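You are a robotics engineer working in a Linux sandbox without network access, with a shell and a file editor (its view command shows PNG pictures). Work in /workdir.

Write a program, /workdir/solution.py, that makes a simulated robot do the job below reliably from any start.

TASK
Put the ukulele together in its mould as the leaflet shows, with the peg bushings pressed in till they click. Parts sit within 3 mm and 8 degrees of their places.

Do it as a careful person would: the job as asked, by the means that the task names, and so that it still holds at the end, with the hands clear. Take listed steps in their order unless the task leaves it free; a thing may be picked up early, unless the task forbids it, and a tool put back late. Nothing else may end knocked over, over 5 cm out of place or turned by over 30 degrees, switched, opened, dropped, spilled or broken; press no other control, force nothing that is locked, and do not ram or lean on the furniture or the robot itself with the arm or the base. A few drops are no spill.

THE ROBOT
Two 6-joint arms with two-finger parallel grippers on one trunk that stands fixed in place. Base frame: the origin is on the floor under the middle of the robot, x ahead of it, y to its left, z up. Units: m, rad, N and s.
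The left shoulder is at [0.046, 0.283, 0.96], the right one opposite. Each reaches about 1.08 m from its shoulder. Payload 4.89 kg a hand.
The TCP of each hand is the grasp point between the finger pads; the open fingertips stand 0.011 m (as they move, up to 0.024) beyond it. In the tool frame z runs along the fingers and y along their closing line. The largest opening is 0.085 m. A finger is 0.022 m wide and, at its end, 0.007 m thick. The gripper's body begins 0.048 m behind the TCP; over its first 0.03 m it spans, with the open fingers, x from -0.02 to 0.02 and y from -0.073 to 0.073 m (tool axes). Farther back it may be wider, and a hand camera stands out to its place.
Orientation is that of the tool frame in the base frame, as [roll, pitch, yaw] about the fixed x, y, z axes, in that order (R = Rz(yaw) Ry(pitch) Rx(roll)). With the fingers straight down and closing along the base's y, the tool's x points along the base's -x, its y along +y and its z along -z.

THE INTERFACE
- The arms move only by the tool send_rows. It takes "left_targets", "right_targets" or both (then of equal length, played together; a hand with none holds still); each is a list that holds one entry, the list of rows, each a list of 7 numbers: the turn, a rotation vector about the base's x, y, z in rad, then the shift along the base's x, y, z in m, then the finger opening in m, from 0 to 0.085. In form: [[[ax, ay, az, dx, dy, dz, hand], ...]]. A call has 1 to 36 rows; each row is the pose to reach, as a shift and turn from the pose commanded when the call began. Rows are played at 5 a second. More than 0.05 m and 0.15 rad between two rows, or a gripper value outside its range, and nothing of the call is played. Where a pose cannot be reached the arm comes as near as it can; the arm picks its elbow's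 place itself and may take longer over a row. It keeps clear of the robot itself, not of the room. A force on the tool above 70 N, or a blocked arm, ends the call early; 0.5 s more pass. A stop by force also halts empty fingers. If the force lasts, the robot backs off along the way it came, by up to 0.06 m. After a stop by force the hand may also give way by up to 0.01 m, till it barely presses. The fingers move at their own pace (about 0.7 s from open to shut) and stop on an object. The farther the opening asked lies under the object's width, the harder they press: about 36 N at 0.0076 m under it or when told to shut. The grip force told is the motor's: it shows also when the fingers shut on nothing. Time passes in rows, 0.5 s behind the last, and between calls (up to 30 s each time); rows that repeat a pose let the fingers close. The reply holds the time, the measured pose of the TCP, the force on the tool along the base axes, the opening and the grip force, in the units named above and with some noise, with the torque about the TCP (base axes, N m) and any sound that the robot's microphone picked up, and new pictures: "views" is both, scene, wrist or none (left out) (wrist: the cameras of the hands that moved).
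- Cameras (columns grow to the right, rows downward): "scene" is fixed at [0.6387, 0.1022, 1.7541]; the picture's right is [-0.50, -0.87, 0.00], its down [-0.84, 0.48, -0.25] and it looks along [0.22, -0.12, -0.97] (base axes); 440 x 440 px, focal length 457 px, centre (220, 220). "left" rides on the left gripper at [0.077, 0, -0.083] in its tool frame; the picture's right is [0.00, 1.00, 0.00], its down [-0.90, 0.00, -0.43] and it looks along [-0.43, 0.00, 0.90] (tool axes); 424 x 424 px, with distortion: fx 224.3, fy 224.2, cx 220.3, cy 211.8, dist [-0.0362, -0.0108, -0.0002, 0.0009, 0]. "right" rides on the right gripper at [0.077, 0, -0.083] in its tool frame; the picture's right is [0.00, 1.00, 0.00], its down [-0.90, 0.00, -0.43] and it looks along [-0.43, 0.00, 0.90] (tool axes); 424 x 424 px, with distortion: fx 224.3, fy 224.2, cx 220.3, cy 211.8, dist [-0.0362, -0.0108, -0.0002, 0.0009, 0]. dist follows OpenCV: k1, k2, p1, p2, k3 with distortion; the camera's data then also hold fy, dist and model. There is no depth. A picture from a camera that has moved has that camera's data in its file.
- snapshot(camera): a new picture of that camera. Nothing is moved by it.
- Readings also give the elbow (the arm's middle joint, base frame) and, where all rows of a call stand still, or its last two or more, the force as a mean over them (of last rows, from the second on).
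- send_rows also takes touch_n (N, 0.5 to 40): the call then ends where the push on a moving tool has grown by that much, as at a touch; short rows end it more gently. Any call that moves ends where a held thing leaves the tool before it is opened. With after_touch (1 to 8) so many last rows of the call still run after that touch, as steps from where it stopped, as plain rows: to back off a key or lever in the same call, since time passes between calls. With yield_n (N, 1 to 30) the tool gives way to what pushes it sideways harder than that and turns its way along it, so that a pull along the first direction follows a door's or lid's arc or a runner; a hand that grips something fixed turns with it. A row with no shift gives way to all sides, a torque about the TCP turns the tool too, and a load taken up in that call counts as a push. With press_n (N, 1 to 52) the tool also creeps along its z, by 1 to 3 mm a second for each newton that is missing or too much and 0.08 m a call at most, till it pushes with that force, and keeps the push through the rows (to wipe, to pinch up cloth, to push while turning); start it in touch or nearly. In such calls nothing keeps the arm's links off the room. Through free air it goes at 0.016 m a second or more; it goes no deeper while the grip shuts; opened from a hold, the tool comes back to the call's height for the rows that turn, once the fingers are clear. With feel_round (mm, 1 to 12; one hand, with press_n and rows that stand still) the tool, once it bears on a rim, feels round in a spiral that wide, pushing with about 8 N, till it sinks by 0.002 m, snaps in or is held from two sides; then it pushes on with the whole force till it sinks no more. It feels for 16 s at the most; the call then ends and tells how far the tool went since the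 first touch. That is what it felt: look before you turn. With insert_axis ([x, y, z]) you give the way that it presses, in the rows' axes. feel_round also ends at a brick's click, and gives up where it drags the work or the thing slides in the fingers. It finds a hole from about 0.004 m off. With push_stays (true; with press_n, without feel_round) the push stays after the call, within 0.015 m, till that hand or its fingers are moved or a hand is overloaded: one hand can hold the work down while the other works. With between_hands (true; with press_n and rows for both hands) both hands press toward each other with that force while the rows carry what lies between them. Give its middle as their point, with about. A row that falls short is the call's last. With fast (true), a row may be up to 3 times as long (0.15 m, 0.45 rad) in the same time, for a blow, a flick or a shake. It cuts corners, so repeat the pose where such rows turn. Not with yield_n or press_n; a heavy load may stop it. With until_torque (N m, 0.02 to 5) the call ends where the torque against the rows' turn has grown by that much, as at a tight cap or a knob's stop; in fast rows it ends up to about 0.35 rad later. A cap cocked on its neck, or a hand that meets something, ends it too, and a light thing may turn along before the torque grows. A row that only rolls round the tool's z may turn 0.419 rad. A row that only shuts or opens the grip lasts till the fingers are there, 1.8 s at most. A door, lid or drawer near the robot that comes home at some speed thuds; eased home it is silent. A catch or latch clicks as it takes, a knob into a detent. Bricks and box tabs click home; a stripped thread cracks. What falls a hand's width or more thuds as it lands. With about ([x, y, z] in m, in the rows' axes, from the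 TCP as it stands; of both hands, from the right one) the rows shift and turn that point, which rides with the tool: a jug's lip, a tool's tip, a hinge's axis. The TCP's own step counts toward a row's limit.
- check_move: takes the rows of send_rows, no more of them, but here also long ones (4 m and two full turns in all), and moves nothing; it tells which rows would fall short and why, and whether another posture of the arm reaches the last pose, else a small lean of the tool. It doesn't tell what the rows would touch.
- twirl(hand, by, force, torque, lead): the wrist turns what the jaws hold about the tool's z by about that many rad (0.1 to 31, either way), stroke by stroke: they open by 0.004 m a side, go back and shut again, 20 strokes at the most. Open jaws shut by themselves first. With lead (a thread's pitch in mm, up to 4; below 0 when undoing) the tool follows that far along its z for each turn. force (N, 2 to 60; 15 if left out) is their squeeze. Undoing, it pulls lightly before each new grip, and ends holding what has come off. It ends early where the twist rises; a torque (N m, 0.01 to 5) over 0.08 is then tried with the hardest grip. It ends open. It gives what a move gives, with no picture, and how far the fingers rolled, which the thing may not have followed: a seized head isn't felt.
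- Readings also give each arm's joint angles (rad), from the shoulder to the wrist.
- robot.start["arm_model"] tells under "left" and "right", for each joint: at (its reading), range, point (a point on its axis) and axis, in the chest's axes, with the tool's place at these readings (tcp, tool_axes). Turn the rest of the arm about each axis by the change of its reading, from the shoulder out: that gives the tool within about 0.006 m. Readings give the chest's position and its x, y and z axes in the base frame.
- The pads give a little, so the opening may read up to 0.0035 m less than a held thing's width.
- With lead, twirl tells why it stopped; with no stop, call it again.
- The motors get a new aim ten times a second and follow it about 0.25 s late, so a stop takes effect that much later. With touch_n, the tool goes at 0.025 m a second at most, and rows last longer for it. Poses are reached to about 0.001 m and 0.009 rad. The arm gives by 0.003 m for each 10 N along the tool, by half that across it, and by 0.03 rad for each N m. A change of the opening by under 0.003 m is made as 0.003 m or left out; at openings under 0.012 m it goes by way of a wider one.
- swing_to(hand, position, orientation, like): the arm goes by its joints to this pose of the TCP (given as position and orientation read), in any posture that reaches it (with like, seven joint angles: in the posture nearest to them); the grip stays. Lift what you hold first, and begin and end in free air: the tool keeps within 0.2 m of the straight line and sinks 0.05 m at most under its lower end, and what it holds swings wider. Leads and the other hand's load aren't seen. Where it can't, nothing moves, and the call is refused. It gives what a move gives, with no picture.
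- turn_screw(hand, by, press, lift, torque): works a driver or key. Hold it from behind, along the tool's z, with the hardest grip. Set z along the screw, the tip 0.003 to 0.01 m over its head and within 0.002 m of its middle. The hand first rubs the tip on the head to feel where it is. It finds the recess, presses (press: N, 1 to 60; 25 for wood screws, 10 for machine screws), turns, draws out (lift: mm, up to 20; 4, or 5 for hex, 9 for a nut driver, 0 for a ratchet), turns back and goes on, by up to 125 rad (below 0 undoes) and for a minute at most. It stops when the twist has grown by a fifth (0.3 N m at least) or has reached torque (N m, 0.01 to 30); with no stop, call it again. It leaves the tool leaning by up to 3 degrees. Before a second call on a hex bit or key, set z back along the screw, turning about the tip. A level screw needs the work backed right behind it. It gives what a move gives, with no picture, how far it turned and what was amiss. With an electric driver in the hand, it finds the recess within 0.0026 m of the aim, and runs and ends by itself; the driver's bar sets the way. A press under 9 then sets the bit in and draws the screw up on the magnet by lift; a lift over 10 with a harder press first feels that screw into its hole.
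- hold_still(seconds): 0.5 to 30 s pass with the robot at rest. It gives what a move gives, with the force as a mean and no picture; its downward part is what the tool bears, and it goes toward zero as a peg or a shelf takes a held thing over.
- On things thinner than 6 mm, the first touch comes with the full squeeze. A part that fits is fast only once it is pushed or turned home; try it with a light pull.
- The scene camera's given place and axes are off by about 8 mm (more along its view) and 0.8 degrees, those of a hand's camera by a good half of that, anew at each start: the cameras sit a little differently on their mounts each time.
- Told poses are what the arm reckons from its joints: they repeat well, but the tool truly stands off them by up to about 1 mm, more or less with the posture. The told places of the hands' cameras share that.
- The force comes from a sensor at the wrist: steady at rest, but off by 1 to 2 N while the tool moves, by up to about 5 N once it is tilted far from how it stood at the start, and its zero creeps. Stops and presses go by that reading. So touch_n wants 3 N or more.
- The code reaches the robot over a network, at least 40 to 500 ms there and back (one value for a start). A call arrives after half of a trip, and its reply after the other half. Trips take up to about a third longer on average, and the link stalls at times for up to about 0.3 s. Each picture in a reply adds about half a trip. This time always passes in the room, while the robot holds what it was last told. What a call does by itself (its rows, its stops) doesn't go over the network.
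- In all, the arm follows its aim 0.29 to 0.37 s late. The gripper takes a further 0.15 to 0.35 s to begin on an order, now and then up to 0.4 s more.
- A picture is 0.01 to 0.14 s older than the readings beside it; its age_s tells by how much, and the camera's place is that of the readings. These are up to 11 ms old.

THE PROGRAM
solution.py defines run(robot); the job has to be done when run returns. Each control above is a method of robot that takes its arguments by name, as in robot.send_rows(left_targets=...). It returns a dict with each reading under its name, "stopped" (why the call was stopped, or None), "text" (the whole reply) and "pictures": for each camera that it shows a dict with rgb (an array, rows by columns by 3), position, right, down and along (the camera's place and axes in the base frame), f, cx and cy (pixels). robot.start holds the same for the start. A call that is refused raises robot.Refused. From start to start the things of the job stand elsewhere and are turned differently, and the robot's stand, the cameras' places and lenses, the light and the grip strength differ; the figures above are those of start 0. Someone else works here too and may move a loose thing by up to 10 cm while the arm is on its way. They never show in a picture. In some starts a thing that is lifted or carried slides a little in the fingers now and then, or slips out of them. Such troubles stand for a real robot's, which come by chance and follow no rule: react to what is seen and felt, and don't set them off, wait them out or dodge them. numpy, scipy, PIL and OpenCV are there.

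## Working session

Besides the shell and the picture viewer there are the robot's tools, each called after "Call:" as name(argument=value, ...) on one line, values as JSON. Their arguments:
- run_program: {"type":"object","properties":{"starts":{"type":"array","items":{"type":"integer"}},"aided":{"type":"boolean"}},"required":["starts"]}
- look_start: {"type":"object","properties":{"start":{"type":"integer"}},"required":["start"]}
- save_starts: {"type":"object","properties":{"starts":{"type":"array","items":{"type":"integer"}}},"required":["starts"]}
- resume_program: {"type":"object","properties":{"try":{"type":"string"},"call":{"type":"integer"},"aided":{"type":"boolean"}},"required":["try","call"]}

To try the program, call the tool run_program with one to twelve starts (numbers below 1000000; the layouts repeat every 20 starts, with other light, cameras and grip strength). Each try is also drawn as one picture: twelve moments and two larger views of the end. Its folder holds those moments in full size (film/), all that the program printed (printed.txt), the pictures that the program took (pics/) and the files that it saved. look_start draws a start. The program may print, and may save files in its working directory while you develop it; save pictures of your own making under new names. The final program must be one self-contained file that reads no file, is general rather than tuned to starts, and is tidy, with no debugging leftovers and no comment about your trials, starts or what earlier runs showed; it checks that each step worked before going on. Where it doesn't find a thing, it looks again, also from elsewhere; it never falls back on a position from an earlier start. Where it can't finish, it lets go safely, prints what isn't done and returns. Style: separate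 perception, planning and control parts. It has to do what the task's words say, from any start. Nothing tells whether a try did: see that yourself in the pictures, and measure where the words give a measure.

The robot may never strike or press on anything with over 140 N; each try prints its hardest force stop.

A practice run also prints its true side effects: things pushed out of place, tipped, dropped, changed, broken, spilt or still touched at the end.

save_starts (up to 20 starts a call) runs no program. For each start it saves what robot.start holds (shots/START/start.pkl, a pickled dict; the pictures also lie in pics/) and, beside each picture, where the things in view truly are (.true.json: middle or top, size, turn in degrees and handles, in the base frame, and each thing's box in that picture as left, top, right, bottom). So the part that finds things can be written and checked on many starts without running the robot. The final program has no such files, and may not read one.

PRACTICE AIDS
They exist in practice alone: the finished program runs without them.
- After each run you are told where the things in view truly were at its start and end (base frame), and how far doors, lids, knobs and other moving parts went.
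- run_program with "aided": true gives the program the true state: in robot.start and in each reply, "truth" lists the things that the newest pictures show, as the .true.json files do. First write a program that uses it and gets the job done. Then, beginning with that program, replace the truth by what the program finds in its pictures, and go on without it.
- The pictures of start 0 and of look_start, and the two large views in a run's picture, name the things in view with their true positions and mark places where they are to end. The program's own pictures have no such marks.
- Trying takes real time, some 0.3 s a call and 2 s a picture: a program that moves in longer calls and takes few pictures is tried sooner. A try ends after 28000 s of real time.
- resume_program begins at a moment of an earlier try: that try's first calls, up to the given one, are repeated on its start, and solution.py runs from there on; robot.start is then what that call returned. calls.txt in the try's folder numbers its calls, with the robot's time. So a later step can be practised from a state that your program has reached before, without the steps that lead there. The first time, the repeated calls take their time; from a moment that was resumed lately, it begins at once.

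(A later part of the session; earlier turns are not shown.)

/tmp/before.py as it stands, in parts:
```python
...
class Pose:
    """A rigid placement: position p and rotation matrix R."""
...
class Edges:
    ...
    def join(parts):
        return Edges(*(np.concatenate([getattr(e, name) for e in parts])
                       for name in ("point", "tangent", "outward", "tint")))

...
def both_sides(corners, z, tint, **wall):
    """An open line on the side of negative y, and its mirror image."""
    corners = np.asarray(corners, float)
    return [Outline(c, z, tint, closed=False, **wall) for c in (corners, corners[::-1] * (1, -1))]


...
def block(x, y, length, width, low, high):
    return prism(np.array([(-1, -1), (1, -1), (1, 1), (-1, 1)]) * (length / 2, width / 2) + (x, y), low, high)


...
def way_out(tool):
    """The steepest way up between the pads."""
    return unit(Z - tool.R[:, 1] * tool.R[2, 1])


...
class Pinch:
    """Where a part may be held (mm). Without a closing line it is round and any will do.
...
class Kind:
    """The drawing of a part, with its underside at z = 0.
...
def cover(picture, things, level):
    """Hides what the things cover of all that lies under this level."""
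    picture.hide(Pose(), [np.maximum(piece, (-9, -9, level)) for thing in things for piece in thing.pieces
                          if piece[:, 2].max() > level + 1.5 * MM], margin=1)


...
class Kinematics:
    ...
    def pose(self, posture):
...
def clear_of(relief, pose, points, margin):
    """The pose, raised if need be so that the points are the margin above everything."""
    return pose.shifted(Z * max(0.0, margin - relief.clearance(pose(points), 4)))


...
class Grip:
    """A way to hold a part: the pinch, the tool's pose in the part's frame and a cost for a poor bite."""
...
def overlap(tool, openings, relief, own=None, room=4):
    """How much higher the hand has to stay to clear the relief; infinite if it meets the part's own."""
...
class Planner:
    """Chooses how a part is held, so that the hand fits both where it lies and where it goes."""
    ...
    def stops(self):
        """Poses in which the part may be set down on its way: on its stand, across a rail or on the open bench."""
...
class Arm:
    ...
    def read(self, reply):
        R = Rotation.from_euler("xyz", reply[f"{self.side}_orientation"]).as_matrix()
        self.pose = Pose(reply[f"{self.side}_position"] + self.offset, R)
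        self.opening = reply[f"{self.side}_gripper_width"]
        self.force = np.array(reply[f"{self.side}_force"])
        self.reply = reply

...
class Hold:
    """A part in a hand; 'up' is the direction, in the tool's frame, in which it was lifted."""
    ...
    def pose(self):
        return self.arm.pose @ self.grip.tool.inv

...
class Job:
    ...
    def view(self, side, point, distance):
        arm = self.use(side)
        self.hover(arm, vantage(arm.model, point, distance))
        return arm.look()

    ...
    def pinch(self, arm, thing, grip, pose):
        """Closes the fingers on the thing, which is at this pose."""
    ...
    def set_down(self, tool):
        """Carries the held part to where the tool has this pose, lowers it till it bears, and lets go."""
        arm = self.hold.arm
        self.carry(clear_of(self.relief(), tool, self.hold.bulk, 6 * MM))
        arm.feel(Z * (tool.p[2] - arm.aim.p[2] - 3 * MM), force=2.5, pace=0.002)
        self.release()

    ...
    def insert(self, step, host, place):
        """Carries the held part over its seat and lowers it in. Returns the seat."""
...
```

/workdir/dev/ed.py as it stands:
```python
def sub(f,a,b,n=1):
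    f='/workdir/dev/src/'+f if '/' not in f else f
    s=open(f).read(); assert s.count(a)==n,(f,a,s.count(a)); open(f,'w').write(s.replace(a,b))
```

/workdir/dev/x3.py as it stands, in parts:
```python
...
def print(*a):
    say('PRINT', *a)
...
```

```bash
cd /workdir/dev; sed -i -e :a -e '/^\n*$/{$d;N;ba' -e '}' src/a_base.py; awk 'length>120 {print FILENAME":"FNR": "$0}' src/*.py
```

```text
src/e_kit.py:135:                   *both_sides([(13.4, 0), (13.4, -10.56), (0, -7.75)], 2.5, LIGHTER, pitch=2, margin=1.5, facing="none"))
src/e_kit.py:203:     return Kind("bridge", shape, [body], pinches, rests=(0, 14), grain=1.5, falls=(Y * np.pi / 2, -Y * np.pi / 2, Y * np.pi),
src/e_kit.py:248:     return Kind("peg bushing", shape, pieces, [Pinch((0, 0, 8.2), None, 12.4, 3.5, 7)], rests=(14, 0), turns=0, grain=1.2,
src/e_kit.py:257:     return Kind("bridge pin", shape, pieces, [Pinch((0, 0, 25.5), None, 7.8, 5, sight=28)], rests=(4,), pocket=10, turns=0,
src/e_kit.py:266:     return Kind("tray", shape, [block(0, 0, 341, 68, 0, 14), *[turned((5, 14), (5, 21), x=x, y=y) for x, y in posts]], grain=2)
src/g_search.py:101:                 for (i, j, _), normal, slope in zip(np.rint(spin(points) / self.grain).astype(int) + pad, normals, slopes):
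src/g_search.py:138:         pose, fit = max((refit(MOULD.shape, start, pivot_of(HOLLOW, start), [scene], sureness(15, 20, 0, 3), (3, 2, 1.5, 1))
src/h_bench.py:31:     fit = fit_edges(views, np.r_[MOUNT_PRIOR, sureness(5, 5, 0.03, 1)], (6, 4, 3, 2, 1.5, 1.5), np.r_[twist, np.zeros(6)])
src/h_bench.py:78:             self.widened[margin_mm] = widen(self.heights, cv2.getStructuringElement(form, (2 * abs(margin_mm) + 1,) * 2))
src/h_bench.py:314:             other = refit(shape, pose, pivot, pictures, prior, (3, 2, 1.5, 1.5), np.r_[heading(angle) * 2 * MM, 0, 0, 0])
src/i_astray.py:64:             if is_borne(kind, pose, ground, 0.008 + kind.radius / 4) and not bench.is_cluttered(pose(kind.middle))][:count]
src/i_astray.py:123:         sunk = 0.025 if np.linalg.norm(thing.middle - seat(kind.middle)) < 0.018 else kind.pocket * MM * (not thing.astray)
src/o_grips.py:31:         return ((sight - self.pinch.sight) / 20) ** 2 + (self.lean(Pose()) / (30 * DEG)) ** 2 + self.pinch.cost + self.cost
src/o_grips.py:96:             if not np.any((np.abs(wide[:, 0]) < FINGER_WIDTH / 2 + 0.5 * MM) & (wide[:, 2] < fingertip(width) + 0.5 * MM)):
src/o_grips.py:139:                 pinch = Pinch(pose.inv(point + across * middle) / MM, across @ pose.R, width / MM, gap=gap, steady=False)
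src/o_grips.py:202:     """How a part that is slid to this pose comes to lie: flat if it is borne all round, else as it is; None if it can't."""
src/o_grips.py:214:     """Tool poses by which the shut fingers push a part from behind, or drag it by the middle or the front of its top."""
src/o_grips.py:232:             start = np.r_[place, near.max() - MM] if drags else np.r_[place - (front + 2 * MM, 0), near.min() + 1.2 * MM]
src/o_grips.py:243:         self.own, self.own_seated = (Relief(bench.floor, Thing(self.kind, pose).pieces) for pose in (thing.pose, self.seats[0]))
src/o_grips.py:250:         return usual * (self.kind in BRACES or pose.tilt < 0.6) + [[grip for grip in side_grips(self.kind) if grip.suits(pose)]]
src/o_grips.py:271:                     and overlap(seat @ grip.tool, (grip.width, grip.slack), self.relief, self.own_seated) <= self.step.early * MM
src/o_grips.py:272:                     and (self.kind not in BRACES or plan_rocking(self.models[side], self.kind, seat.shifted(X * 3 * MM), grip))):
src/o_grips.py:294:             firsts = [(cost, grip) for grip in self.grips(pose)[0] if (cost := self.taking(other_side(side), grip, pose)) < np.inf]
src/o_grips.py:308:         bulk = np.concatenate([part_cloud(self.kind), *(way.tool(points) for way in (fetch, grip) for points in hand_cloud(24))])
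src/o_grips.py:310:             pose = clear_of(self.relief, Pose(place, turn(Z * yaw) @ np.array([cross(across, up), across, up])), bulk, 7 * MM)
src/o_grips.py:394:             if pose and pose(kind.middle)[2] > self.thing.middle[2] - 0.02 and not self.bench.is_cluttered(pose(kind.middle)):
src/p_braces.py:97:     return ([pull, push] if to_go < 0.005 else [pull, drag] if bench.mould.inv(frame.p)[1] > 0.09 else [push, drag]) + [swing]
src/t_job.py:96:         return [self.view(side, self.bench.mould(np.array([u + shift, v + shift, 25]) * MM), 0.23) for u, v in SURVEY[side]]
src/t_job.py:139:         """Finds a missing part, with a score: in the pictures of its last pose if it is there, else anywhere on the bench."""
src/t_job.py:147:                         other = best_find(self.views_round(kind, pose(kind.middle), shift), kind, bench, pose, seat, 0.035)
src/t_job.py:183:             cover(picture, [other for other in self.bench.things if other not in (host, thing)], point[2] + step.sunk * MM)
src/t_job.py:206:         self.hold = Hold(arm, thing, Grip(grip.pinch, pinched(grip, pose.inv @ arm.pose)), way_out(arm.pose) @ arm.pose.R)
src/t_job.py:250:                 stops = [stop for stop in (self.hold.thing.pose, *planner.stops) if planner.setting(arm.side, grip, stop) < np.inf]
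src/t_job.py:251:                 self.set_down(stops[0] @ grip.tool if stops else arm.aim.shifted(-Z * self.relief().clearance(arm.aim(self.hold.bulk))))
src/t_job.py:382:         if step.lead and (arm.feel(-Z * step.entry * MM, pace=0.002) or arm.play([tool.shifted(Z * HOVER * MM)], touch_n=6)):
src/t_job.py:550:         """Finds a part anew, be it in its seat or anywhere else. While in doubt, every other look is where it was lost."""
src/t_job.py:604:         plan = Planner(bench, self.models, bridge, steps[BRIDGE], bench.mould @ steps[SOUNDBOARD].seat).direct(bridge.pose)
```

```bash
cd /workdir/dev; python - <<'E'
import re
def brk(file, line_start, at, indent=None, paren=None):
    p='src/'+file; L=open(p).read().split('\n')
    idx=[i for i,l in enumerate(L) if len(l)>120 and l.strip().startswith(line_start)]
    assert len(idx)==1,(file,line_start,idx)
    i=idx[0]; l=L[i]
    if paren:
        k=l.index(paren)+len(paren)
        end=':' if l.endswith(':') else ''
        l=l[:k]+'('+l[k:len(l)-len(end)]+')'+end
    k=l.index(at)
    head,tail=l[:k].rstrip(),l[k:]
    if indent is None:
        st=[]
        for j,c in enumerate(head):
            if c in '([{': st.append(j)
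            elif c in ')]}' and st: st.pop()
        indent=st[-1]+1 if st else len(l)-len(l.lstrip())
    L[i:i+1]=[head,' '*indent+tail]
    open(p,'w').write('\n'.join(L))
    print(L[i]);print(L[i+1])
brk('e_kit.py','*both_sides([(13.4','pitch=2')
brk('e_kit.py','return Kind("bridge",','falls=(')
brk('e_kit.py','return Kind("peg bushing"','rests=(14')
brk('e_kit.py','return Kind("bridge pin"','rests=(4')
brk('e_kit.py','return Kind("tray"','[block(0, 0, 341')
brk('g_search.py','for (i, j, _)','normals, slopes)')
brk('g_search.py','pose, fit = max','(3, 2, 1.5, 1)')
brk('h_bench.py','fit = fit_edges','np.r_[twist')
brk('h_bench.py','self.widened[margin_mm]','cv2.getStruct')
brk('h_bench.py','other = refit','np.r_[heading')
brk('i_astray.py','if is_borne','and not bench')
brk('i_astray.py','sunk = 0.025','else kind.pocket',paren='sunk = ')
brk('o_grips.py','return ((sight','+ self.pinch.cost',paren='return ')
brk('o_grips.py','if not np.any((np.abs(wide','& (wide[:, 2]')
brk('o_grips.py','pinch = Pinch(pose.inv','gap=gap')
brk('o_grips.py','start = np.r_[place','else np.r_',paren='start = ')
brk('o_grips.py','self.own, self.own_seated','for pose in')
brk('o_grips.py','return usual','+ [[grip',paren='return ')
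brk('o_grips.py','and overlap(seat','<= self.step.early')
brk('o_grips.py','and (self.kind not in BRACES','or plan_rocking')
brk('o_grips.py','firsts = [','if (cost :=')
brk('o_grips.py','bulk = np.concatenate','*(way.tool')
brk('o_grips.py','pose = clear_of(self.relief, Pose(place','bulk, 7')
brk('o_grips.py','if pose and pose(kind.middle)','and not self.bench',indent=20,paren='if ')
brk('p_braces.py','return ([pull, push]','else [pull, drag]')
brk('t_job.py','return [self.view(side','for u, v')
brk('t_job.py','other = best_find','kind, bench, pose, seat')
brk('t_job.py','cover(picture, [other for other in self.bench.things if other not in','point[2]')
brk('t_job.py','self.hold = Hold(arm, thing, Grip(grip.pinch, pinched','way_out(arm.pose)')
brk('t_job.py','stops = [stop','if planner.setting')
brk('t_job.py','self.set_down(stops[0]','else arm.aim')
brk('t_job.py','if step.lead and','or arm.play')
brk('t_job.py','plan = Planner(bench','bench.mould @ steps')
import sys; sys.path.insert(0,'.')
from ed import sub
sub('o_grips.py','"""How a part that is slid to this pose comes to lie: flat if it is borne all round, else as it is; None if it can\'t."""','"""How a part that is slid to this pose lies: flat if it is borne all round, else as it is; None if it can\'t."""')
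sub('o_grips.py','"""Tool poses by which the shut fingers push a part from behind, or drag it by the middle or the front of its top."""','"""Tool poses by which the shut fingers push a part from behind, or drag it by its top\'s middle or front."""')
sub('t_job.py','"""Finds a missing part, with a score: in the pictures of its last pose if it is there, else anywhere on the bench."""','"""Finds a missing part, with a score: in the pictures of its last pose, or else anywhere on the bench."""')
sub('t_job.py','"""Finds a part anew, be it in its seat or anywhere else. While in doubt, every other look is where it was lost."""','"""Finds a part anew, in its seat or anywhere else. While in doubt, every other look is where it was lost."""')
E
./build.sh; awk 'length>120' ../solution.py; python - <<'E'
import ast
def norm(p):
    t=ast.parse(open(p).read())
    for n in ast.walk(t):
        if isinstance(n,(ast.FunctionDef,ast.ClassDef,ast.Module)) and ast.get_docstring(n): n.body[0].value.value=''
    return ast.dump(t)
print(norm('/tmp/before.py')==norm('/workdir/solution.py'))
E
sed -n '203,207p;250,254p;260,264p' src/e_kit.py; grep -n "open(\|pickle\|savez\|imwrite\|time\." ../solution.py; md5sum ../solution.py
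```

```text
                  *both_sides([(13.4, 0), (13.4, -10.56), (0, -7.75)], 2.5, LIGHTER,
                              pitch=2, margin=1.5, facing="none"))
    return Kind("bridge", shape, [body], pinches, rests=(0, 14), grain=1.5,
                falls=(Y * np.pi / 2, -Y * np.pi / 2, Y * np.pi),
    return Kind("peg bushing", shape, pieces, [Pinch((0, 0, 8.2), None, 12.4, 3.5, 7)],
                rests=(14, 0), turns=0, grain=1.2,
    return Kind("bridge pin", shape, pieces, [Pinch((0, 0, 25.5), None, 7.8, 5, sight=28)],
                rests=(4,), pocket=10, turns=0,
    return Kind("tray", shape,
                [block(0, 0, 341, 68, 0, 14), *[turned((5, 14), (5, 21), x=x, y=y) for x, y in posts]], grain=2)
                for (i, j, _), normal, slope in zip(np.rint(spin(points) / self.grain).astype(int) + pad,
                                                    normals, slopes):
        pose, fit = max((refit(MOULD.shape, start, pivot_of(HOLLOW, start), [scene], sureness(15, 20, 0, 3),
                               (3, 2, 1.5, 1))
    fit = fit_edges(views, np.r_[MOUNT_PRIOR, sureness(5, 5, 0.03, 1)], (6, 4, 3, 2, 1.5, 1.5),
                    np.r_[twist, np.zeros(6)])
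            self.widened[margin_mm] = widen(self.heights,
                                            cv2.getStructuringElement(form, (2 * abs(margin_mm) + 1,) * 2))
            other = refit(shape, pose, pivot, pictures, prior, (3, 2, 1.5, 1.5),
                          np.r_[heading(angle) * 2 * MM, 0, 0, 0])
            if is_borne(kind, pose, ground, 0.008 + kind.radius / 4)
            and not bench.is_cluttered(pose(kind.middle))][:count]
        sunk = (0.025 if np.linalg.norm(thing.middle - seat(kind.middle)) < 0.018
                else kind.pocket * MM * (not thing.astray))
        return (((sight - self.pinch.sight) / 20) ** 2 + (self.lean(Pose()) / (30 * DEG)) ** 2
                + self.pinch.cost + self.cost)
            if not np.any((np.abs(wide[:, 0]) < FINGER_WIDTH / 2 + 0.5 * MM)
                          & (wide[:, 2] < fingertip(width) + 0.5 * MM)):
                pinch = Pinch(pose.inv(point + across * middle) / MM, across @ pose.R, width / MM,
                              gap=gap, steady=False)
            start = (np.r_[place, near.max() - MM] if drags
                     else np.r_[place - (front + 2 * MM, 0), near.min() + 1.2 * MM])
        self.own, self.own_seated = (Relief(bench.floor, Thing(self.kind, pose).pieces)
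                                     for pose in (thing.pose, self.seats[0]))
        return (usual * (self.kind in BRACES or pose.tilt < 0.6)
                + [[grip for grip in side_grips(self.kind) if grip.suits(pose)]])
                    and overlap(seat @ grip.tool, (grip.width, grip.slack), self.relief, self.own_seated)
                    <= self.step.early * MM
                    and (self.kind not in BRACES
                         or plan_rocking(self.models[side], self.kind, seat.shifted(X * 3 * MM), grip))):
            firsts = [(cost, grip) for grip in self.grips(pose)[0]
                      if (cost := self.taking(other_side(side), grip, pose)) < np.inf]
        bulk = np.concatenate([part_cloud(self.kind),
                               *(way.tool(points) for way in (fetch, grip) for points in hand_cloud(24))])
            pose = clear_of(self.relief, Pose(place, turn(Z * yaw) @ np.array([cross(across, up), across, up])),
                            bulk, 7 * MM)
            if (pose and pose(kind.middle)[2] > self.thing.middle[2] - 0.02
                    and not self.bench.is_cluttered(pose(kind.middle))):
    return ([pull, push] if to_go < 0.005
            else [pull, drag] if bench.mould.inv(frame.p)[1] > 0.09 else [push, drag]) + [swing]
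        return [self.view(side, self.bench.mould(np.array([u + shift, v + shift, 25]) * MM), 0.23)
                for u, v in SURVEY[side]]
                        other = best_find(self.views_round(kind, pose(kind.middle), shift),
                                          kind, bench, pose, seat, 0.035)
            cover(picture, [other for other in self.bench.things if other not in (host, thing)],
                  point[2] + step.sunk * MM)
        self.hold = Hold(arm, thing, Grip(grip.pinch, pinched(grip, pose.inv @ arm.pose)),
                         way_out(arm.pose) @ arm.pose.R)
                stops = [stop for stop in (self.hold.thing.pose, *planner.stops)
                         if planner.setting(arm.side, grip, stop) < np.inf]
                self.set_down(stops[0] @ grip.tool if stops
                              else arm.aim.shifted(-Z * self.relief().clearance(arm.aim(self.hold.bulk))))
        if step.lead and (arm.feel(-Z * step.entry * MM, pace=0.002)
                          or arm.play([tool.shifted(Z * HOVER * MM)], touch_n=6)):
        plan = Planner(bench, self.models, bridge, steps[BRIDGE],
                       bench.mould @ steps[SOUNDBOARD].seat).direct(bridge.pose)
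3072 ../solution.py
True
    pinches = [Pinch((0, 0, 5.5), X, 24, 4.2), Pinch((0, 0, 5.5), Y, 70, 4.2)]
    return Kind("bridge", shape, [body], pinches, rests=(0, 14), grain=1.5,
                falls=(Y * np.pi / 2, -Y * np.pi / 2, Y * np.pi),
                side_pinches=[Pinch((x, 0, 4.25), Y, 70, steady=False) for x in (-8, 0, 8)])

    return Kind("peg bushing", shape, pieces, [Pinch((0, 0, 8.2), None, 12.4, 3.5, 7)],
                rests=(14, 0), turns=0, grain=1.2,
                falls=(X * 71 * DEG, unit(X + Y) * np.pi), is_round=True, is_shiny=True,
                side_pinches=[Pinch((0, 0, 8.2), X, 12.4, steady=False), Pinch((0, 0, 2.5), X, 7.8, steady=False)])

    return Kind("bridge pin", shape, pieces, [Pinch((0, 0, 25.5), None, 7.8, 5, sight=28)],
                rests=(4,), pocket=10, turns=0,
                grain=1.0, falls=(X * 86 * DEG,), is_round=True, in_hand=Shape(Silhouette(pieces, EITHER, 0.7)),
                side_pinches=[Pinch((0, 0, 25.5), X, 7.8, sight=28)])

0d8079d573ed97e8437b68c5251b6815  ../solution.py
```

Call:
run_program(starts=[1001,1002,1003,1004,1005,1006,1007,1008], aided=false)

```text
start 1001: the program ran to its end; ended at 1418 s after 581 calls; force stops 0; side effects: none; picture: runs/049_start1001/film.png
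truly, at the start (base frame, m): short brace middle [1.021, 0.163, 0.753], turned -9.0 degrees; long brace middle [1.06, 0.087, 0.754], turned 0.0 degrees; soundboard middle [0.757, 0.241, 0.756], turned -90.0 degrees; ukulele neck middle [0.885, 0.194, 0.768], turned -90.0 degrees; fretboard middle [0.713, -0.131, 0.754], turned -94.0 degrees; bridge middle [0.71, 0.07, 0.744], turned 3.0 degrees; tuning peg middle [0.813, 0.055, 0.769], turned -90.0 degrees; tuning peg middle [0.813, -0.029, 0.769], turned -90.0 degrees; tuning peg middle [0.813, -0.071, 0.769], turned -90.0 degrees; string nut middle [0.777, -0.115, 0.756], turned 0.0 degrees; saddle middle [0.777, -0.2, 0.756], turned 0.0 degrees; peg bushing middle [0.807, -0.11, 0.759], turned -87.0 degrees; peg bushing middle [0.808, -0.151, 0.759], turned -87.0 degrees; peg bushing middle [0.805, -0.19, 0.759], turned -98.0 degrees; peg bushing middle [0.814, -0.224, 0.759], turned -85.0 degrees; dome knob middle [0.697, 0.414, 0.749], turned -90.0 degrees
truly, at the end (base frame, m): soundboard middle [0.96, -0.125, 0.808], turned -90.0 degrees; ukulele neck middle [0.96, 0.133, 0.783], turned -90.0 degrees; fretboard middle [0.96, 0.07, 0.809], turned -90.0 degrees; bridge middle [0.96, -0.163, 0.811], turned -90.0 degrees; tuning peg middle [0.946, 0.22, 0.791], turned -90.0 degrees; tuning peg middle [0.976, 0.257, 0.791], turned -90.0 degrees; tuning peg middle [0.946, 0.257, 0.791], turned -90.0 degrees; tuning peg middle [0.975, 0.22, 0.791], turned -90.0 degrees; string nut middle [0.961, 0.187, 0.811], turned 90.0 degrees; peg bushing middle [0.976, 0.256, 0.802], turned -81.0 degrees; peg bushing middle [0.946, 0.256, 0.802], turned -78.0 degrees; peg bushing middle [0.976, 0.219, 0.802], turned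 -69.0 degrees; peg bushing middle [0.946, 0.219, 0.802], turned -37.0 degrees; white plug middle [0.715, -0.532, 0.746], turned 90.0 degrees; white plug middle [0.715, -0.488, 0.746], turned 90.0 degrees; purple plug middle [0.715, -0.577, 0.746], turned 90.0 degrees

start 1002: the program ran to its end; ended at 1144 s after 480 calls; force stops 0; side effects: none; picture: runs/049_start1002/film.png
truly, at the start (base frame, m): short brace middle [1.008, 0.144, 0.746], turned -3.0 degrees; long brace middle [1.072, 0.089, 0.754], turned 8.0 degrees; soundboard middle [0.752, 0.24, 0.756], turned -94.0 degrees; ukulele neck middle [0.885, 0.194, 0.768], turned -90.0 degrees; fretboard middle [0.703, -0.128, 0.754], turned -87.0 degrees; bridge middle [0.702, 0.05, 0.744], turned -17.0 degrees; tuning peg middle [0.813, 0.055, 0.769], turned -90.0 degrees; tuning peg middle [0.813, 0.013, 0.769], turned -90.0 degrees; tuning peg middle [0.813, -0.029, 0.769], turned -90.0 degrees; tuning peg middle [0.813, -0.071, 0.769], turned -90.0 degrees; bridge pin middle [0.777, -0.042, 0.759], turned -90.0 degrees; string nut middle [0.777, -0.115, 0.756], turned 0.0 degrees; saddle middle [0.777, -0.2, 0.756], turned 0.0 degrees; peg bushing middle [0.806, -0.11, 0.759], turned -84.0 degrees; peg bushing middle [0.806, -0.157, 0.759], turned -111.0 degrees; peg bushing middle [0.817, -0.201, 0.759], turned -93.0 degrees
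truly, at the end (base frame, m): soundboard middle [0.96, -0.124, 0.808], turned -90.0 degrees; ukulele neck middle [0.961, 0.134, 0.783], turned -90.0 degrees; fretboard middle [0.961, 0.07, 0.809], turned -90.0 degrees; bridge middle [0.959, -0.162, 0.811], turned -90.0 degrees; tuning peg middle [0.976, 0.256, 0.791], turned -90.0 degrees; tuning peg middle [0.975, 0.219, 0.791], turned -90.0 degrees; tuning peg middle [0.946, 0.219, 0.791], turned -90.0 degrees; tuning peg middle [0.946, 0.256, 0.791], turned -90.0 degrees; string nut middle [0.955, 0.187, 0.811], turned 90.0 degrees; saddle middle [0.96, -0.156, 0.816], turned 90.0 degrees; peg bushing middle [0.976, 0.256, 0.802], turned -57.0 degrees; peg bushing middle [0.946, 0.256, 0.802], turned -70.0 degrees; peg bushing middle [0.976, 0.219, 0.802], turned -67.0 degrees; peg bushing middle [0.946, 0.219, 0.802], turned -74.0 degrees; white plug middle [0.715, -0.532, 0.746], turned 90.0 degrees; white plug middle [0.715, -0.488, 0.746], turned 90.0 degrees

start 1003: the program ran to its end; ended at 1366 s after 540 calls; force stops 0; side effects: none; picture: runs/049_start1003/film.png
truly, at the start (base frame, m): short brace middle [1.012, 0.14, 0.746], turned 1.0 degrees; long brace middle [1.062, 0.135, 0.754], turned 4.0 degrees; soundboard middle [0.757, 0.241, 0.756], turned -90.0 degrees; ukulele neck middle [0.885, 0.194, 0.768], turned -90.0 degrees; fretboard middle [0.699, -0.13, 0.754], turned -97.0 degrees; bridge middle [0.685, 0.058, 0.744], turned -15.0 degrees; tuning peg middle [0.813, 0.055, 0.769], turned -90.0 degrees; tuning peg middle [0.813, 0.013, 0.769], turned -90.0 degrees; tuning peg middle [0.813, -0.071, 0.769], turned -90.0 degrees; string nut middle [0.777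, -0.115, 0.756], turned 0.0 degrees; saddle middle [0.777, -0.2, 0.756], turned 0.0 degrees; peg bushing middle [0.812, -0.11, 0.759], turned -96.0 degrees; peg bushing middle [0.805, -0.157, 0.759], turned -82.0 degrees; peg bushing middle [0.805, -0.195, 0.759], turned -103.0 degrees; peg bushing middle [0.813, -0.231, 0.759], turned -90.0 degrees; green plug middle [0.715, -0.308, 0.746], turned 90.0 degrees
truly, at the end (base frame, m): soundboard middle [0.959, -0.125, 0.808], turned -90.0 degrees; ukulele neck middle [0.96, 0.133, 0.783], turned -90.0 degrees; fretboard middle [0.96, 0.07, 0.809], turned -90.0 degrees; bridge middle [0.959, -0.163, 0.811], turned -90.0 degrees; tuning peg middle [0.975, 0.22, 0.791], turned -91.0 degrees; tuning peg middle [0.975, 0.257, 0.791], turned -90.0 degrees; tuning peg middle [0.945, 0.22, 0.791], turned -90.0 degrees; tuning peg middle [0.946, 0.257, 0.791], turned -90.0 degrees; string nut middle [0.961, 0.187, 0.811], turned 90.0 degrees; saddle middle [0.959, -0.157, 0.816], turned 90.0 degrees; peg bushing middle [0.975, 0.256, 0.802], turned -59.0 degrees; peg bushing middle [0.945, 0.256, 0.802], turned -84.0 degrees; peg bushing middle [0.975, 0.219, 0.802], turned -132.0 degrees; peg bushing middle [0.945, 0.219, 0.802], turned -61.0 degrees; white plug middle [0.715, -0.532, 0.746], turned 90.0 degrees; white plug middle [0.715, -0.488, 0.746], turned 90.0 degrees
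neck: the neck has jammed

start 1004: the program ran to its end; ended at 1351 s after 499 calls; force stops 0; side effects: none; picture: runs/049_start1004/film.png
truly, at the start (base frame, m): short brace middle [1.009, 0.115, 0.746], turned -3.0 degrees; long brace middle [1.065, 0.115, 0.754], turned 0.0 degrees; soundboard middle [0.757, 0.241, 0.756], turned -90.0 degrees; ukulele neck middle [0.885, 0.194, 0.768], turned -90.0 degrees; fretboard middle [0.701, -0.131, 0.754], turned -90.0 degrees; bridge middle [0.712, 0.068, 0.744], turned 31.0 degrees; tuning peg middle [0.813, 0.055, 0.769], turned -90.0 degrees; bridge pin middle [0.777, 0.06, 0.759], turned -90.0 degrees; tuning peg middle [0.813, 0.013, 0.769], turned -90.0 degrees; bridge pin middle [0.777, 0.026, 0.759], turned -90.0 degrees; tuning peg middle [0.813, -0.029, 0.769], turned -90.0 degrees; bridge pin middle [0.777, -0.008, 0.759], turned -90.0 degrees; tuning peg middle [0.813, -0.071, 0.769], turned -90.0 degrees; bridge pin middle [0.777, -0.042, 0.759], turned -90.0 degrees; string nut middle [0.777, -0.115, 0.756], turned 0.0 degrees; saddle middle [0.777, -0.2, 0.756], turned 0.0 degrees
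truly, at the end (base frame, m): soundboard middle [0.96, -0.126, 0.808], turned -90.0 degrees; ukulele neck middle [0.96, 0.133, 0.783], turned -90.0 degrees; fretboard middle [0.96, 0.07, 0.809], turned -90.0 degrees; bridge middle [0.96, -0.165, 0.811], turned -90.0 degrees; tuning peg middle [0.945, 0.219, 0.791], turned -90.0 degrees; tuning peg middle [0.946, 0.257, 0.791], turned -90.0 degrees; tuning peg middle [0.976, 0.256, 0.791], turned -90.0 degrees; tuning peg middle [0.975, 0.219, 0.791], turned -90.0 degrees; string nut middle [0.961, 0.187, 0.811], turned 90.0 degrees; saddle middle [0.961, -0.159, 0.816], turned 90.0 degrees; peg bushing middle [0.976, 0.256, 0.802], turned -66.0 degrees; peg bushing middle [0.976, 0.219, 0.802], turned -32.0 degrees; peg bushing middle [0.946, 0.256, 0.802], turned -29.0 degrees; peg bushing middle [0.946, 0.219, 0.802], turned -75.0 degrees; knurled nut middle [0.691, 0.56, 0.755], turned -90.0 degrees; knurled nut middle [0.691, 0.598, 0.755], turned -90.0 degrees
long brace: the long brace does not show where it was

start 1005: the program ran to its end; ended at 1477 s after 614 calls; force stops 0; side effects: none; picture: runs/049_start1005/film.png
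truly, at the start (base frame, m): short brace middle [1.012, 0.125, 0.746], turned -3.0 degrees; long brace middle [1.062, 0.136, 0.754], turned -1.0 degrees; soundboard middle [0.757, 0.241, 0.756], turned -90.0 degrees; ukulele neck middle [0.885, 0.194, 0.768], turned -90.0 degrees; fretboard middle [0.701, -0.131, 0.754], turned -90.0 degrees; bridge middle [0.733, 0.066, 0.744], turned -20.0 degrees; tuning peg middle [0.813, 0.055, 0.769], turned -90.0 degrees; tuning peg middle [0.813, 0.013, 0.769], turned -90.0 degrees; tuning peg middle [0.813, -0.029, 0.769], turned -90.0 degrees; tuning peg middle [0.813, -0.071, 0.769], turned -90.0 degrees; string nut middle [0.777, -0.115, 0.756], turned 0.0 degrees; saddle middle [0.777, -0.2, 0.756], turned 0.0 degrees; peg bushing middle [0.813, -0.113, 0.759], turned -83.0 degrees; peg bushing middle [0.802, -0.166, 0.759], turned -93.0 degrees; peg bushing middle [0.823, -0.202, 0.759], turned -92.0 degrees; peg bushing middle [0.813, -0.231, 0.759], turned -90.0 degrees
truly, at the end (base frame, m): soundboard middle [0.959, -0.124, 0.808], turned -91.0 degrees; ukulele neck middle [0.96, 0.134, 0.783], turned -90.0 degrees; fretboard middle [0.96, 0.071, 0.809], turned -90.0 degrees; bridge middle [0.959, -0.162, 0.811], turned -91.0 degrees; bridge pin middle [0.98, -0.168, 0.808], turned 26.0 degrees; bridge pin middle [0.952, -0.168, 0.808], turned -116.0 degrees; bridge pin middle [0.938, -0.167, 0.808], turned -99.0 degrees; bridge pin middle [0.966, -0.168, 0.808], turned -86.0 degrees; string nut middle [0.961, 0.188, 0.811], turned 90.0 degrees; saddle middle [0.959, -0.156, 0.816], turned 89.0 degrees; white plug middle [0.715, -0.532, 0.746], turned 90.0 degrees; white plug middle [0.715, -0.488, 0.746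], turned 90.0 degrees; purple plug middle [0.715, -0.577, 0.746], turned 90.0 degrees; orange plug middle [0.715, -0.442, 0.746], turned 90.0 degrees; orange plug middle [0.715, -0.398, 0.746], turned 90.0 degrees; dome knob middle [0.697, 0.414, 0.749], turned -90.0 degrees
peg bushing: the part slipped out of the fingers
peg bushing: the part slipped out of the fingers
bridge pin: the part slipped out of the fingers

start 1006: the program ran to its end; ended at 6240 s after 1664 calls; force stops 1, the hardest at 70 N; side effects: none; picture: runs/049_start1006/film.png
truly, at the start (base frame, m): short brace middle [1.007, 0.163, 0.746], turned -7.0 degrees; long brace middle [1.068, 0.146, 0.754], turned 1.0 degrees; soundboard middle [0.757, 0.241, 0.756], turned -90.0 degrees; ukulele neck middle [0.885, 0.194, 0.768], turned -90.0 degrees; fretboard middle [0.701, -0.131, 0.754], turned -90.0 degrees; bridge middle [0.683, 0.065, 0.744], turned 5.0 degrees; tuning peg middle [0.813, 0.055, 0.769], turned -90.0 degrees; tuning peg middle [0.813, 0.013, 0.769], turned -90.0 degrees; tuning peg middle [0.813, -0.029, 0.769], turned -90.0 degrees; tuning peg middle [0.813, -0.071, 0.769], turned -90.0 degrees; string nut middle [0.777, -0.115, 0.756], turned 0.0 degrees; saddle middle [0.777, -0.2, 0.756], turned 0.0 degrees; green plug middle [0.715, -0.308, 0.746], turned 90.0 degrees; green plug middle [0.715, -0.352, 0.746], turned 90.0 degrees; orange plug middle [0.715, -0.398, 0.746], turned 90.0 degrees; green patch lead middle [0.828, -0.331, 0.743]
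truly, at the end (base frame, m): long brace middle [0.96, -0.183, 0.798], turned -90.0 degrees; soundboard middle [0.96, -0.126, 0.808], turned -90.0 degrees; ukulele neck middle [0.961, 0.133, 0.783], turned -90.0 degrees; fretboard middle [0.7, -0.129, 0.754], turned -90.0 degrees; bridge middle [0.683, 0.065, 0.744], turned 5.0 degrees; bridge pin middle [0.777, -0.008, 0.759], turned -90.0 degrees; tuning peg middle [0.946, 0.219, 0.791], turned -90.0 degrees; bridge pin middle [0.777, -0.042, 0.759], turned -90.0 degrees; string nut middle [0.777, -0.115, 0.756], turned 0.0 degrees; saddle middle [0.777, -0.2, 0.756], turned 0.0 degrees; peg bushing middle [0.946, 0.256, 0.802], turned -58.0 degrees; peg bushing middle [0.946, 0.219, 0.802], turned -69.0 degrees; knurled nut middle [0.691, 0.522, 0.755], turned -90.0 degrees; white plug middle [0.715, -0.532, 0.746], turned 90.0 degrees; white plug middle [0.715, -0.488, 0.746], turned 90.0 degrees; purple plug middle [0.715, -0.577, 0.746], turned 90.0 degrees
neck: the neck does not show in its place
fretboard: the fretboard does not show where it was
Stopped: the fretboard could not be put in. Not put in: fretboard, bridge, nut, saddle, bridge pin, bridge pin, bridge pin, bridge pin.

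start 1007: the program ran to its end; ended at 1624 s after 605 calls; force stops 0; side effects: none; picture: runs/049_start1007/film.png
truly, at the start (base frame, m): short brace middle [1.011, 0.163, 0.746], turned 5.0 degrees; long brace middle [1.074, 0.123, 0.751], turned -9.0 degrees; soundboard middle [0.752, 0.241, 0.756], turned -92.0 degrees; ukulele neck middle [0.885, 0.194, 0.768], turned -90.0 degrees; fretboard middle [0.701, -0.131, 0.754], turned -90.0 degrees; bridge middle [0.685, 0.052, 0.744], turned 0.0 degrees; tuning peg middle [0.813, 0.055, 0.769], turned -90.0 degrees; tuning peg middle [0.813, 0.013, 0.769], turned -90.0 degrees; tuning peg middle [0.813, -0.029, 0.769], turned -90.0 degrees; tuning peg middle [0.813, -0.071, 0.769], turned -90.0 degrees; string nut middle [0.777, -0.115, 0.756], turned 0.0 degrees; saddle middle [0.777, -0.2, 0.756], turned 0.0 degrees; peg bushing middle [0.813, -0.231, 0.759], turned -90.0 degrees; green plug middle [0.716, -0.308, 0.746], turned 90.0 degrees; green plug middle [0.716, -0.352, 0.746], turned 90.0 degrees; dome knob middle [0.697, 0.414, 0.749], turned -90.0 degrees
truly, at the end (base frame, m): soundboard middle [0.961, -0.124, 0.808], turned -89.0 degrees; ukulele neck middle [0.96, 0.134, 0.783], turned -90.0 degrees; fretboard middle [0.96, 0.071, 0.809], turned -90.0 degrees; bridge middle [0.961, -0.162, 0.811], turned -89.0 degrees; tuning peg middle [0.975, 0.22, 0.791], turned -90.0 degrees; tuning peg middle [0.945, 0.257, 0.791], turned -90.0 degrees; tuning peg middle [0.975, 0.257, 0.791], turned -90.0 degrees; tuning peg middle [0.945, 0.22, 0.791], turned -90.0 degrees; string nut middle [0.96, 0.189, 0.811], turned -90.0 degrees; saddle middle [0.96, -0.156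, 0.816], turned 91.0 degrees; peg bushing middle [0.945, 0.257, 0.802], turned -36.0 degrees; peg bushing middle [0.975, 0.257, 0.802], turned -62.0 degrees; peg bushing middle [0.975, 0.22, 0.802], turned -68.0 degrees; peg bushing middle [0.945, 0.22, 0.802], turned -64.0 degrees; white plug middle [0.716, -0.532, 0.746], turned 90.0 degrees; white plug middle [0.716, -0.488, 0.746], turned 90.0 degrees
nut: the part slipped out of the fingers
nut: the part slipped out of the fingers

start 1008: the program ran to its end; ended at 1226 s after 534 calls; force stops 0; side effects: none; picture: runs/049_start1008/film.png
truly, at the start (base frame, m): short brace middle [1.019, 0.175, 0.746], turned -16.0 degrees; long brace middle [1.071, 0.112, 0.754], turned 9.0 degrees; soundboard middle [0.757, 0.241, 0.756], turned -90.0 degrees; ukulele neck middle [0.885, 0.194, 0.768], turned -90.0 degrees; fretboard middle [0.701, -0.131, 0.754], turned -90.0 degrees; bridge middle [0.724, 0.039, 0.744], turned 2.0 degrees; tuning peg middle [0.813, 0.055, 0.769], turned -90.0 degrees; bridge pin middle [0.777, 0.06, 0.759], turned -90.0 degrees; tuning peg middle [0.813, 0.013, 0.769], turned -90.0 degrees; bridge pin middle [0.777, 0.026, 0.759], turned -90.0 degrees; tuning peg middle [0.813, -0.029, 0.769], turned -90.0 degrees; bridge pin middle [0.777, -0.008, 0.759], turned -90.0 degrees; tuning peg middle [0.813, -0.071, 0.769], turned -90.0 degrees; bridge pin middle [0.777, -0.042, 0.759], turned -90.0 degrees; string nut middle [0.777, -0.115, 0.756], turned 0.0 degrees; saddle middle [0.777, -0.2, 0.756], turned 0.0 degrees
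truly, at the end (base frame, m): soundboard middle [0.959, -0.125, 0.808], turned -91.0 degrees; ukulele neck middle [0.96, 0.133, 0.783], turned -90.0 degrees; fretboard middle [0.96, 0.07, 0.809], turned -90.0 degrees; bridge middle [0.958, -0.163, 0.811], turned -91.0 degrees; tuning peg middle [0.975, 0.219, 0.791], turned -90.0 degrees; tuning peg middle [0.976, 0.256, 0.791], turned -90.0 degrees; tuning peg middle [0.946, 0.256, 0.791], turned -90.0 degrees; tuning peg middle [0.946, 0.219, 0.791], turned -90.0 degrees; string nut middle [0.961, 0.187, 0.811], turned 90.0 degrees; peg bushing middle [0.976, 0.256, 0.802], turned -72.0 degrees; peg bushing middle [0.946, 0.256, 0.802], turned -31.0 degrees; peg bushing middle [0.976, 0.219, 0.802], turned -62.0 degrees; peg bushing middle [0.946, 0.219, 0.802], turned -68.0 degrees; white plug middle [0.715, -0.532, 0.746], turned 90.0 degrees; white plug middle [0.715, -0.488, 0.746], turned 90.0 degrees; purple plug middle [0.715, -0.577, 0.746], turned 90.0 degrees
peg bushing: the peg bushing does not show where it was
```

```bash
cd /workdir; cd runs/049_start1006; ls | head; cat printed.txt; ls pics | wc -l; wc -l calls.txt; grep -n "force" calls.txt | head -5; awk 'NR%40==0' calls.txt | cut -c1-170
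```

```text
calls.txt
film
film.png
pics
printed.txt
solution.py
neck: the neck does not show in its place
fretboard: the fretboard does not show where it was
Stopped: the fretboard could not be put in. Not put in: fretboard, bridge, nut, saddle, bridge pin, bridge pin, bridge pin, bridge pin.
1200
1664 calls.txt
40 128.9 s snapshot
80 241.6 s send_rows
120 355.2 s send_rows
160 445.1 s send_rows
200 536.5 s send_rows
240 630.8 s send_rows
280 704.2 s send_rows
320 795.7 s send_rows
360 881.1 s send_rows
400 1016.1 s snapshot
440 1148.8 s snapshot
480 1305.9 s send_rows
520 1500.7 s snapshot
560 1628.2 s send_rows
600 1775.4 s send_rows
640 1914.5 s snapshot
680 2093.6 s send_rows
720 2294.8 s send_rows
760 2427.9 s send_rows
800 2638.5 s send_rows
840 2760.8 s send_rows
880 2937.7 s snapshot
920 3138.0 s send_rows
960 3277.9 s send_rows
1000 3447.2 s send_rows
1040 3603.8 s send_rows
1080 3769.5 s snapshot
1120 3948.1 s send_rows
1160 4111.3 s snapshot
1200 4310.6 s send_rows
1240 4454.5 s snapshot
1280 4618.1 s snapshot
1320 4807.1 s snapshot
1360 4997.1 s send_rows
1400 5114.4 s snapshot
1440 5252.9 s snapshot
1480 5438.9 s snapshot
1520 5555.9 s send_rows
1560 5750.6 s send_rows
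1600 5957.9 s send_rows
1640 6079.9 s send_rows
```

```bash
cd /workdir/dev; sed -n '236,445p' src/o_grips.py
```

```text
                     else np.r_[place - (front + 2 * MM, 0), near.min() + 1.2 * MM])
            yield Pose(frame(start) - foot, R)


class Planner:
    """Chooses how a part is held, so that the hand fits both where it lies and where it goes."""

    def __init__(self, bench, models, thing, step, host):
        self.bench, self.models, self.thing, self.kind, self.step = bench, models, thing, thing.kind, step
        self.seats = seats_of(step, host)
        self.relief, self.tried = bench.relief(without=thing), bench.tried(thing)
        self.own, self.own_seated = (Relief(bench.floor, Thing(self.kind, pose).pieces)
                                     for pose in (thing.pose, self.seats[0]))
        for name in ("grips", "taking", "seating", "direct", "onward"):
            setattr(self, name, lru_cache(maxsize=None)(getattr(self, name)))

    def grips(self, pose):
        """Groups of the grips that may take the part in this pose, the likelier first."""
        usual = [list(grips_from_above(self.kind, pose, shallow)) for shallow in (1.0, 0.7)]
        return (usual * (self.kind in BRACES or pose.tilt < 0.6)
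                + [[grip for grip in side_grips(self.kind) if grip.suits(pose)]])

    def repeats(self, tool):
        """How often the tool has gone for the part in about this pose, in vain."""
        return sum(np.all(np.less(tool.apart(other), (8 * MM, 25 * DEG))) for other in self.tried)

    def taking(self, side, grip, pose):
        """The cost of taking the part in this pose. A pose that is only planned needs more reach to spare."""
        tool, is_here = pose @ grip.tool, pose is self.thing.pose
        cost = strain(self.models[side], tool, 0.045, 1 if is_here else 3)
        if cost < np.inf and overlap(tool, (grip.width, grip.opening), self.relief, self.own if is_here else None) <= 0:
            return cost + 4 * is_here * self.repeats(tool)
        return np.inf

    def seating(self, side, grip):
        """The cost and the seat for the easiest way to put the part in with this grip."""
        if grip.lean(Pose()) > 61 * DEG or not grip.pinch.steady:
            return np.inf, None
        costs = [strain(self.models[side], seat @ grip.tool, self.step.entry * MM + 0.02) for seat in self.seats]
        for cost, seat in sorted(zip(costs, self.seats), key=lambda entry: entry[0]):
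            if (cost < np.inf
                    and overlap(seat @ grip.tool, (grip.width, grip.slack), self.relief, self.own_seated)
                    <= self.step.early * MM
                    and (self.kind not in BRACES
                         or plan_rocking(self.models[side], self.kind, seat.shifted(X * 3 * MM), grip))):
                return cost + grip.awkwardness, seat
        return np.inf, None

    def direct(self, pose):
        """The best plan that takes the part from this pose to its seat, or None."""
        best, lowest = None, np.inf
        for grips in self.grips(pose):
            for grip, side in product(sorted(grips, key=lambda grip: grip.awkwardness), self.models):
                if grip.pinch.steady and grip.lean(Pose()) < 61 * DEG and grip.awkwardness < lowest:
                    if (cost := self.taking(side, grip, pose)) < lowest:
                        effort, seat = self.seating(side, grip)
                        if cost + effort < lowest:
                            best, lowest = Plan(side, grip, seat), cost + effort
            if best:
                return best
        return self.two_handed(pose) if self.kind in BRACES else None

    def two_handed(self, pose):
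        """A plan in which one hand fetches the part and hands it to the other."""
        upright = list(grips_from_above(self.kind, Pose()))
        for side in ("right", "left"):
            firsts = [(cost, grip) for grip in self.grips(pose)[0]
                      if (cost := self.taking(other_side(side), grip, pose)) < np.inf]
            seconds = [(*self.seating(side, grip), grip) for grip in upright if firsts]
            pairs = [(a + b, fetch, grip, seat) for a, fetch in firsts for b, seat, grip in seconds
                     if b < np.inf and abs(fetch.point[1] - grip.point[1]) > 0.035]
            for _, fetch, grip, seat in sorted(pairs, key=lambda pair: pair[0]):
                if hands_apart(fetch, grip) and (meeting := self.meeting(side, fetch, grip)):
                    return Plan(side, grip, seat, fetch, meeting)
        return None

    def meeting(self, side, fetch, grip):
        """A pose for the part low over the bench's front at which both hands reach it from above."""
        left, right = (grip, fetch) if side == "left" else (fetch, grip)
        across = Y * np.sign(left.point[1] - right.point[1])
        up = -unit((fetch.tool.R[:, 2] + grip.tool.R[:, 2]) * (1, 0, 1))
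        bulk = np.concatenate([part_cloud(self.kind),
                               *(way.tool(points) for way in (fetch, grip) for points in hand_cloud(24))])
        for place, yaw in product(self.bench.places((-200, -120, -40), (-205,)), np.array([0, 15, -15, 30, -30]) * DEG):
            pose = clear_of(self.relief, Pose(place, turn(Z * yaw) @ np.array([cross(across, up), across, up])),
                            bulk, 7 * MM)
            if max(strain(self.models[side], pose @ grip.tool, 0.06, 3),
                   strain(self.models[other_side(side)], pose @ fetch.tool, 0.06, 3)) < np.inf:
                return pose
        return None

    @cached_property
    def clearings(self):
        """Frames on the open bench, turned all ways."""
        yaws = np.array([0, 180, 90, 270, *range(30, 360, 90), *range(60, 360, 90)]) * DEG + self.bench.mould.yaw
        places = [free_place(self.bench, self.relief, model) for model in self.models.values()]
        return [Pose.level(place, yaw) for place, yaw in product(places, yaws)]

    @cached_property
    def stops(self):
        """Poses in which the part may be set down on its way: on its stand, across a rail or on the open bench."""
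        kind, bench = self.kind, self.bench
        if kind.stand:
            return [bench.homes[kind]] if kind in bench.homes else []
        lies = [R for R in kind.lies if R[2, 2] > -0.5 and (R[2, 2] < 0.5 or kind not in (PEG, PIN))]
        lies += [turn(X * np.pi / 2)] * (kind is BUSHING)
        rails = [riser.pose @ Pose.level(rail.mean(0) * (1, 1, 2) - 0.02 * Y, yaw * DEG)
                 for riser in bench.of_kind(SOUNDBOARD.stand, False) * (kind in BARS)
                 for rail, yaw in product(riser.kind.pieces[:2], (-90, 90))]
        return [frame @ standing(kind, 0, R) for R, frame in product(lies, rails + self.clearings)]

    def setting(self, side, grip, stop):
        """The cost of setting the part down at a stop. Unless it is to stand there, it may fall a little."""
        tool = stop @ grip.tool
        if not grip.suits(stop) or strain(self.models[side], tool, 0.03, 2) == np.inf:
            return np.inf
        fall = max(0.0, overlap(tool, (grip.width, grip.slack), self.relief))
        return fall / (2 * MM) if fall < (2 * MM if stop.tilt < 0.1 else 12 * MM) else np.inf

    def transfer(self, pose, stop, more=()):
        """The best plan that takes the part from this pose to a stop, or None. It may use more than the usual grips."""
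        best, lowest = None, np.inf
        grips = [(grip.cost + grip.pinch.cost + (grip.lean(pose) ** 2 + grip.lean(stop) ** 2) / 0.3, grip)
                 for grips in (*self.grips(pose), more) for grip in grips if grip.suits(stop)]
        for (cost, grip), side in product(sorted(grips, key=lambda entry: entry[0]), self.models):
            if cost < lowest and self.taking(side, grip, pose) < np.inf:
                if (cost := cost + self.setting(side, grip, stop)) < lowest:
                    best, lowest = Plan(side, grip, stop), cost
        return best

    def onward(self, pose, stages, more=()):
        """The first move of a way to the seat by so many stops, or None."""
        if not stages:
            return self.direct(pose)
        return next((plan for stop in self.stops if stop is not pose and self.onward(stop, stages - 1)
                     and (plan := self.transfer(pose, stop, more))), None)

    def dumps(self):
        """Poses in open places in which the part may be let go: more upright than it is, or about as it lies."""
        kind, here = self.kind, self.thing.pose
        if kind.stand:
            righted = turn(unit(cross(here.R[:, 2], Z)) * min(here.tilt, 13 * DEG)) @ here.R
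            frames = [Pose.level(home(kind.middle * (1, 1, 0)), home.yaw - here.yaw) for home in self.stops]
        else:
            righted, frames = laid_flat(kind, here, self.relief).R, self.clearings
        return ([stop for stop in self.stops if stop.tilt < here.tilt - 1]
                + [frame @ standing(kind, 0, R) for R, frame in product((righted, here.R), frames)])

    def detour(self):
        """A plan that sets the part down on its way; failing that, anyhow in an open place."""
        here = self.thing.pose
        if plan := self.onward(here, 1):
            return plan
        rough = tuple(grip for grip in rough_grips(self.kind, here, self.relief)
                      if any(self.taking(side, grip, here) < np.inf for side in self.models))
        return (self.onward(here, 1, rough) or self.onward(here, 2, rough)
                or next(filter(None, (self.transfer(here, stop, rough) for stop in self.dumps())), None))

    def slides(self):
        """The steps by which the part can be slid, best first: to where it can be taken, and toward open ground."""
        kind, here, relief = self.kind, self.thing.pose, self.relief
        points, ranked = here(part_cloud(kind)), []
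        points = points[points[:, 2] > relief.height(points) - 2.5 * MM]
        for angle, length in product(np.arange(0, 360, 15) * DEG + self.bench.mould.yaw, (0.025, 0.045, 0.075)):
            step = heading(angle) * length
            front = points[self.own.height(points + unit(step) * 6 * MM) < self.bench.floor + 0.5 * MM]
            if not len(front) or relief.clearance(front + np.linspace(0, step, 16)[:, None]) < -2.5 * MM:
                continue
            pose = landing(kind, here.shifted(step), relief)
            if (pose and pose(kind.middle)[2] > self.thing.middle[2] - 0.02
                    and not self.bench.is_cluttered(pose(kind.middle))):
                can_take = any(self.taking(side, grip, pose) < np.inf
                               for grips in self.grips(pose) for grip in grips[::3] for side in self.models)
                low = np.r_[pose(kind.middle)[:2], pose(kind.corners)[:, 2].min() + MM]
                ranked.append((crowding(relief, low) + step[0] + 5 * (not can_take), step))
        return [step for _, step in sorted(ranked, key=lambda entry: entry[0])]

    def sweep(self):
        """A way to slide the part to a better place, or None. After vain tries, other directions come first."""
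        if self.kind.pocket and not self.thing.astray:
            return None
        sides = sorted(self.models, key=lambda side: np.linalg.norm(self.models[side].base - self.thing.middle))
        steps = self.slides()[:12]
        tries = len(self.tried)
        for step, drags, side in product(steps[tries // 2:] + steps[:tries // 2], (False, True), sides):
            for start in finger_ways(self.thing, step, drags):
                poses = [start] + straight(start, start.shifted(step), 0.004)
                if (not self.repeats(start) and self.models[side].reaches(start, poses[-1], start.shifted(Z * 0.03))
                        and all(overlap(pose, (0,), self.relief, room=2) <= 0 for pose in poses[::2] + poses[-1:])):
                    return Sweep(side, poses, drags)
        return None


def hands_apart(fetch, grip):
    """Whether two hands that hold one part stay clear of each other as they come and go."""
    giver, taker = (np.concatenate(hand_cloud(round(way.opening / MM) + 6)) for way in (fetch, grip))
    tree, taker = cKDTree(fetch.tool(giver[::7])), grip.tool(taker)
    if tree.query(taker[::7], distance_upper_bound=0.02)[0].min() < 0.016:
        return False
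    return cKDTree(fetch.tool(giver)).query(taker, distance_upper_bound=0.02)[0].min() > 0.016
```

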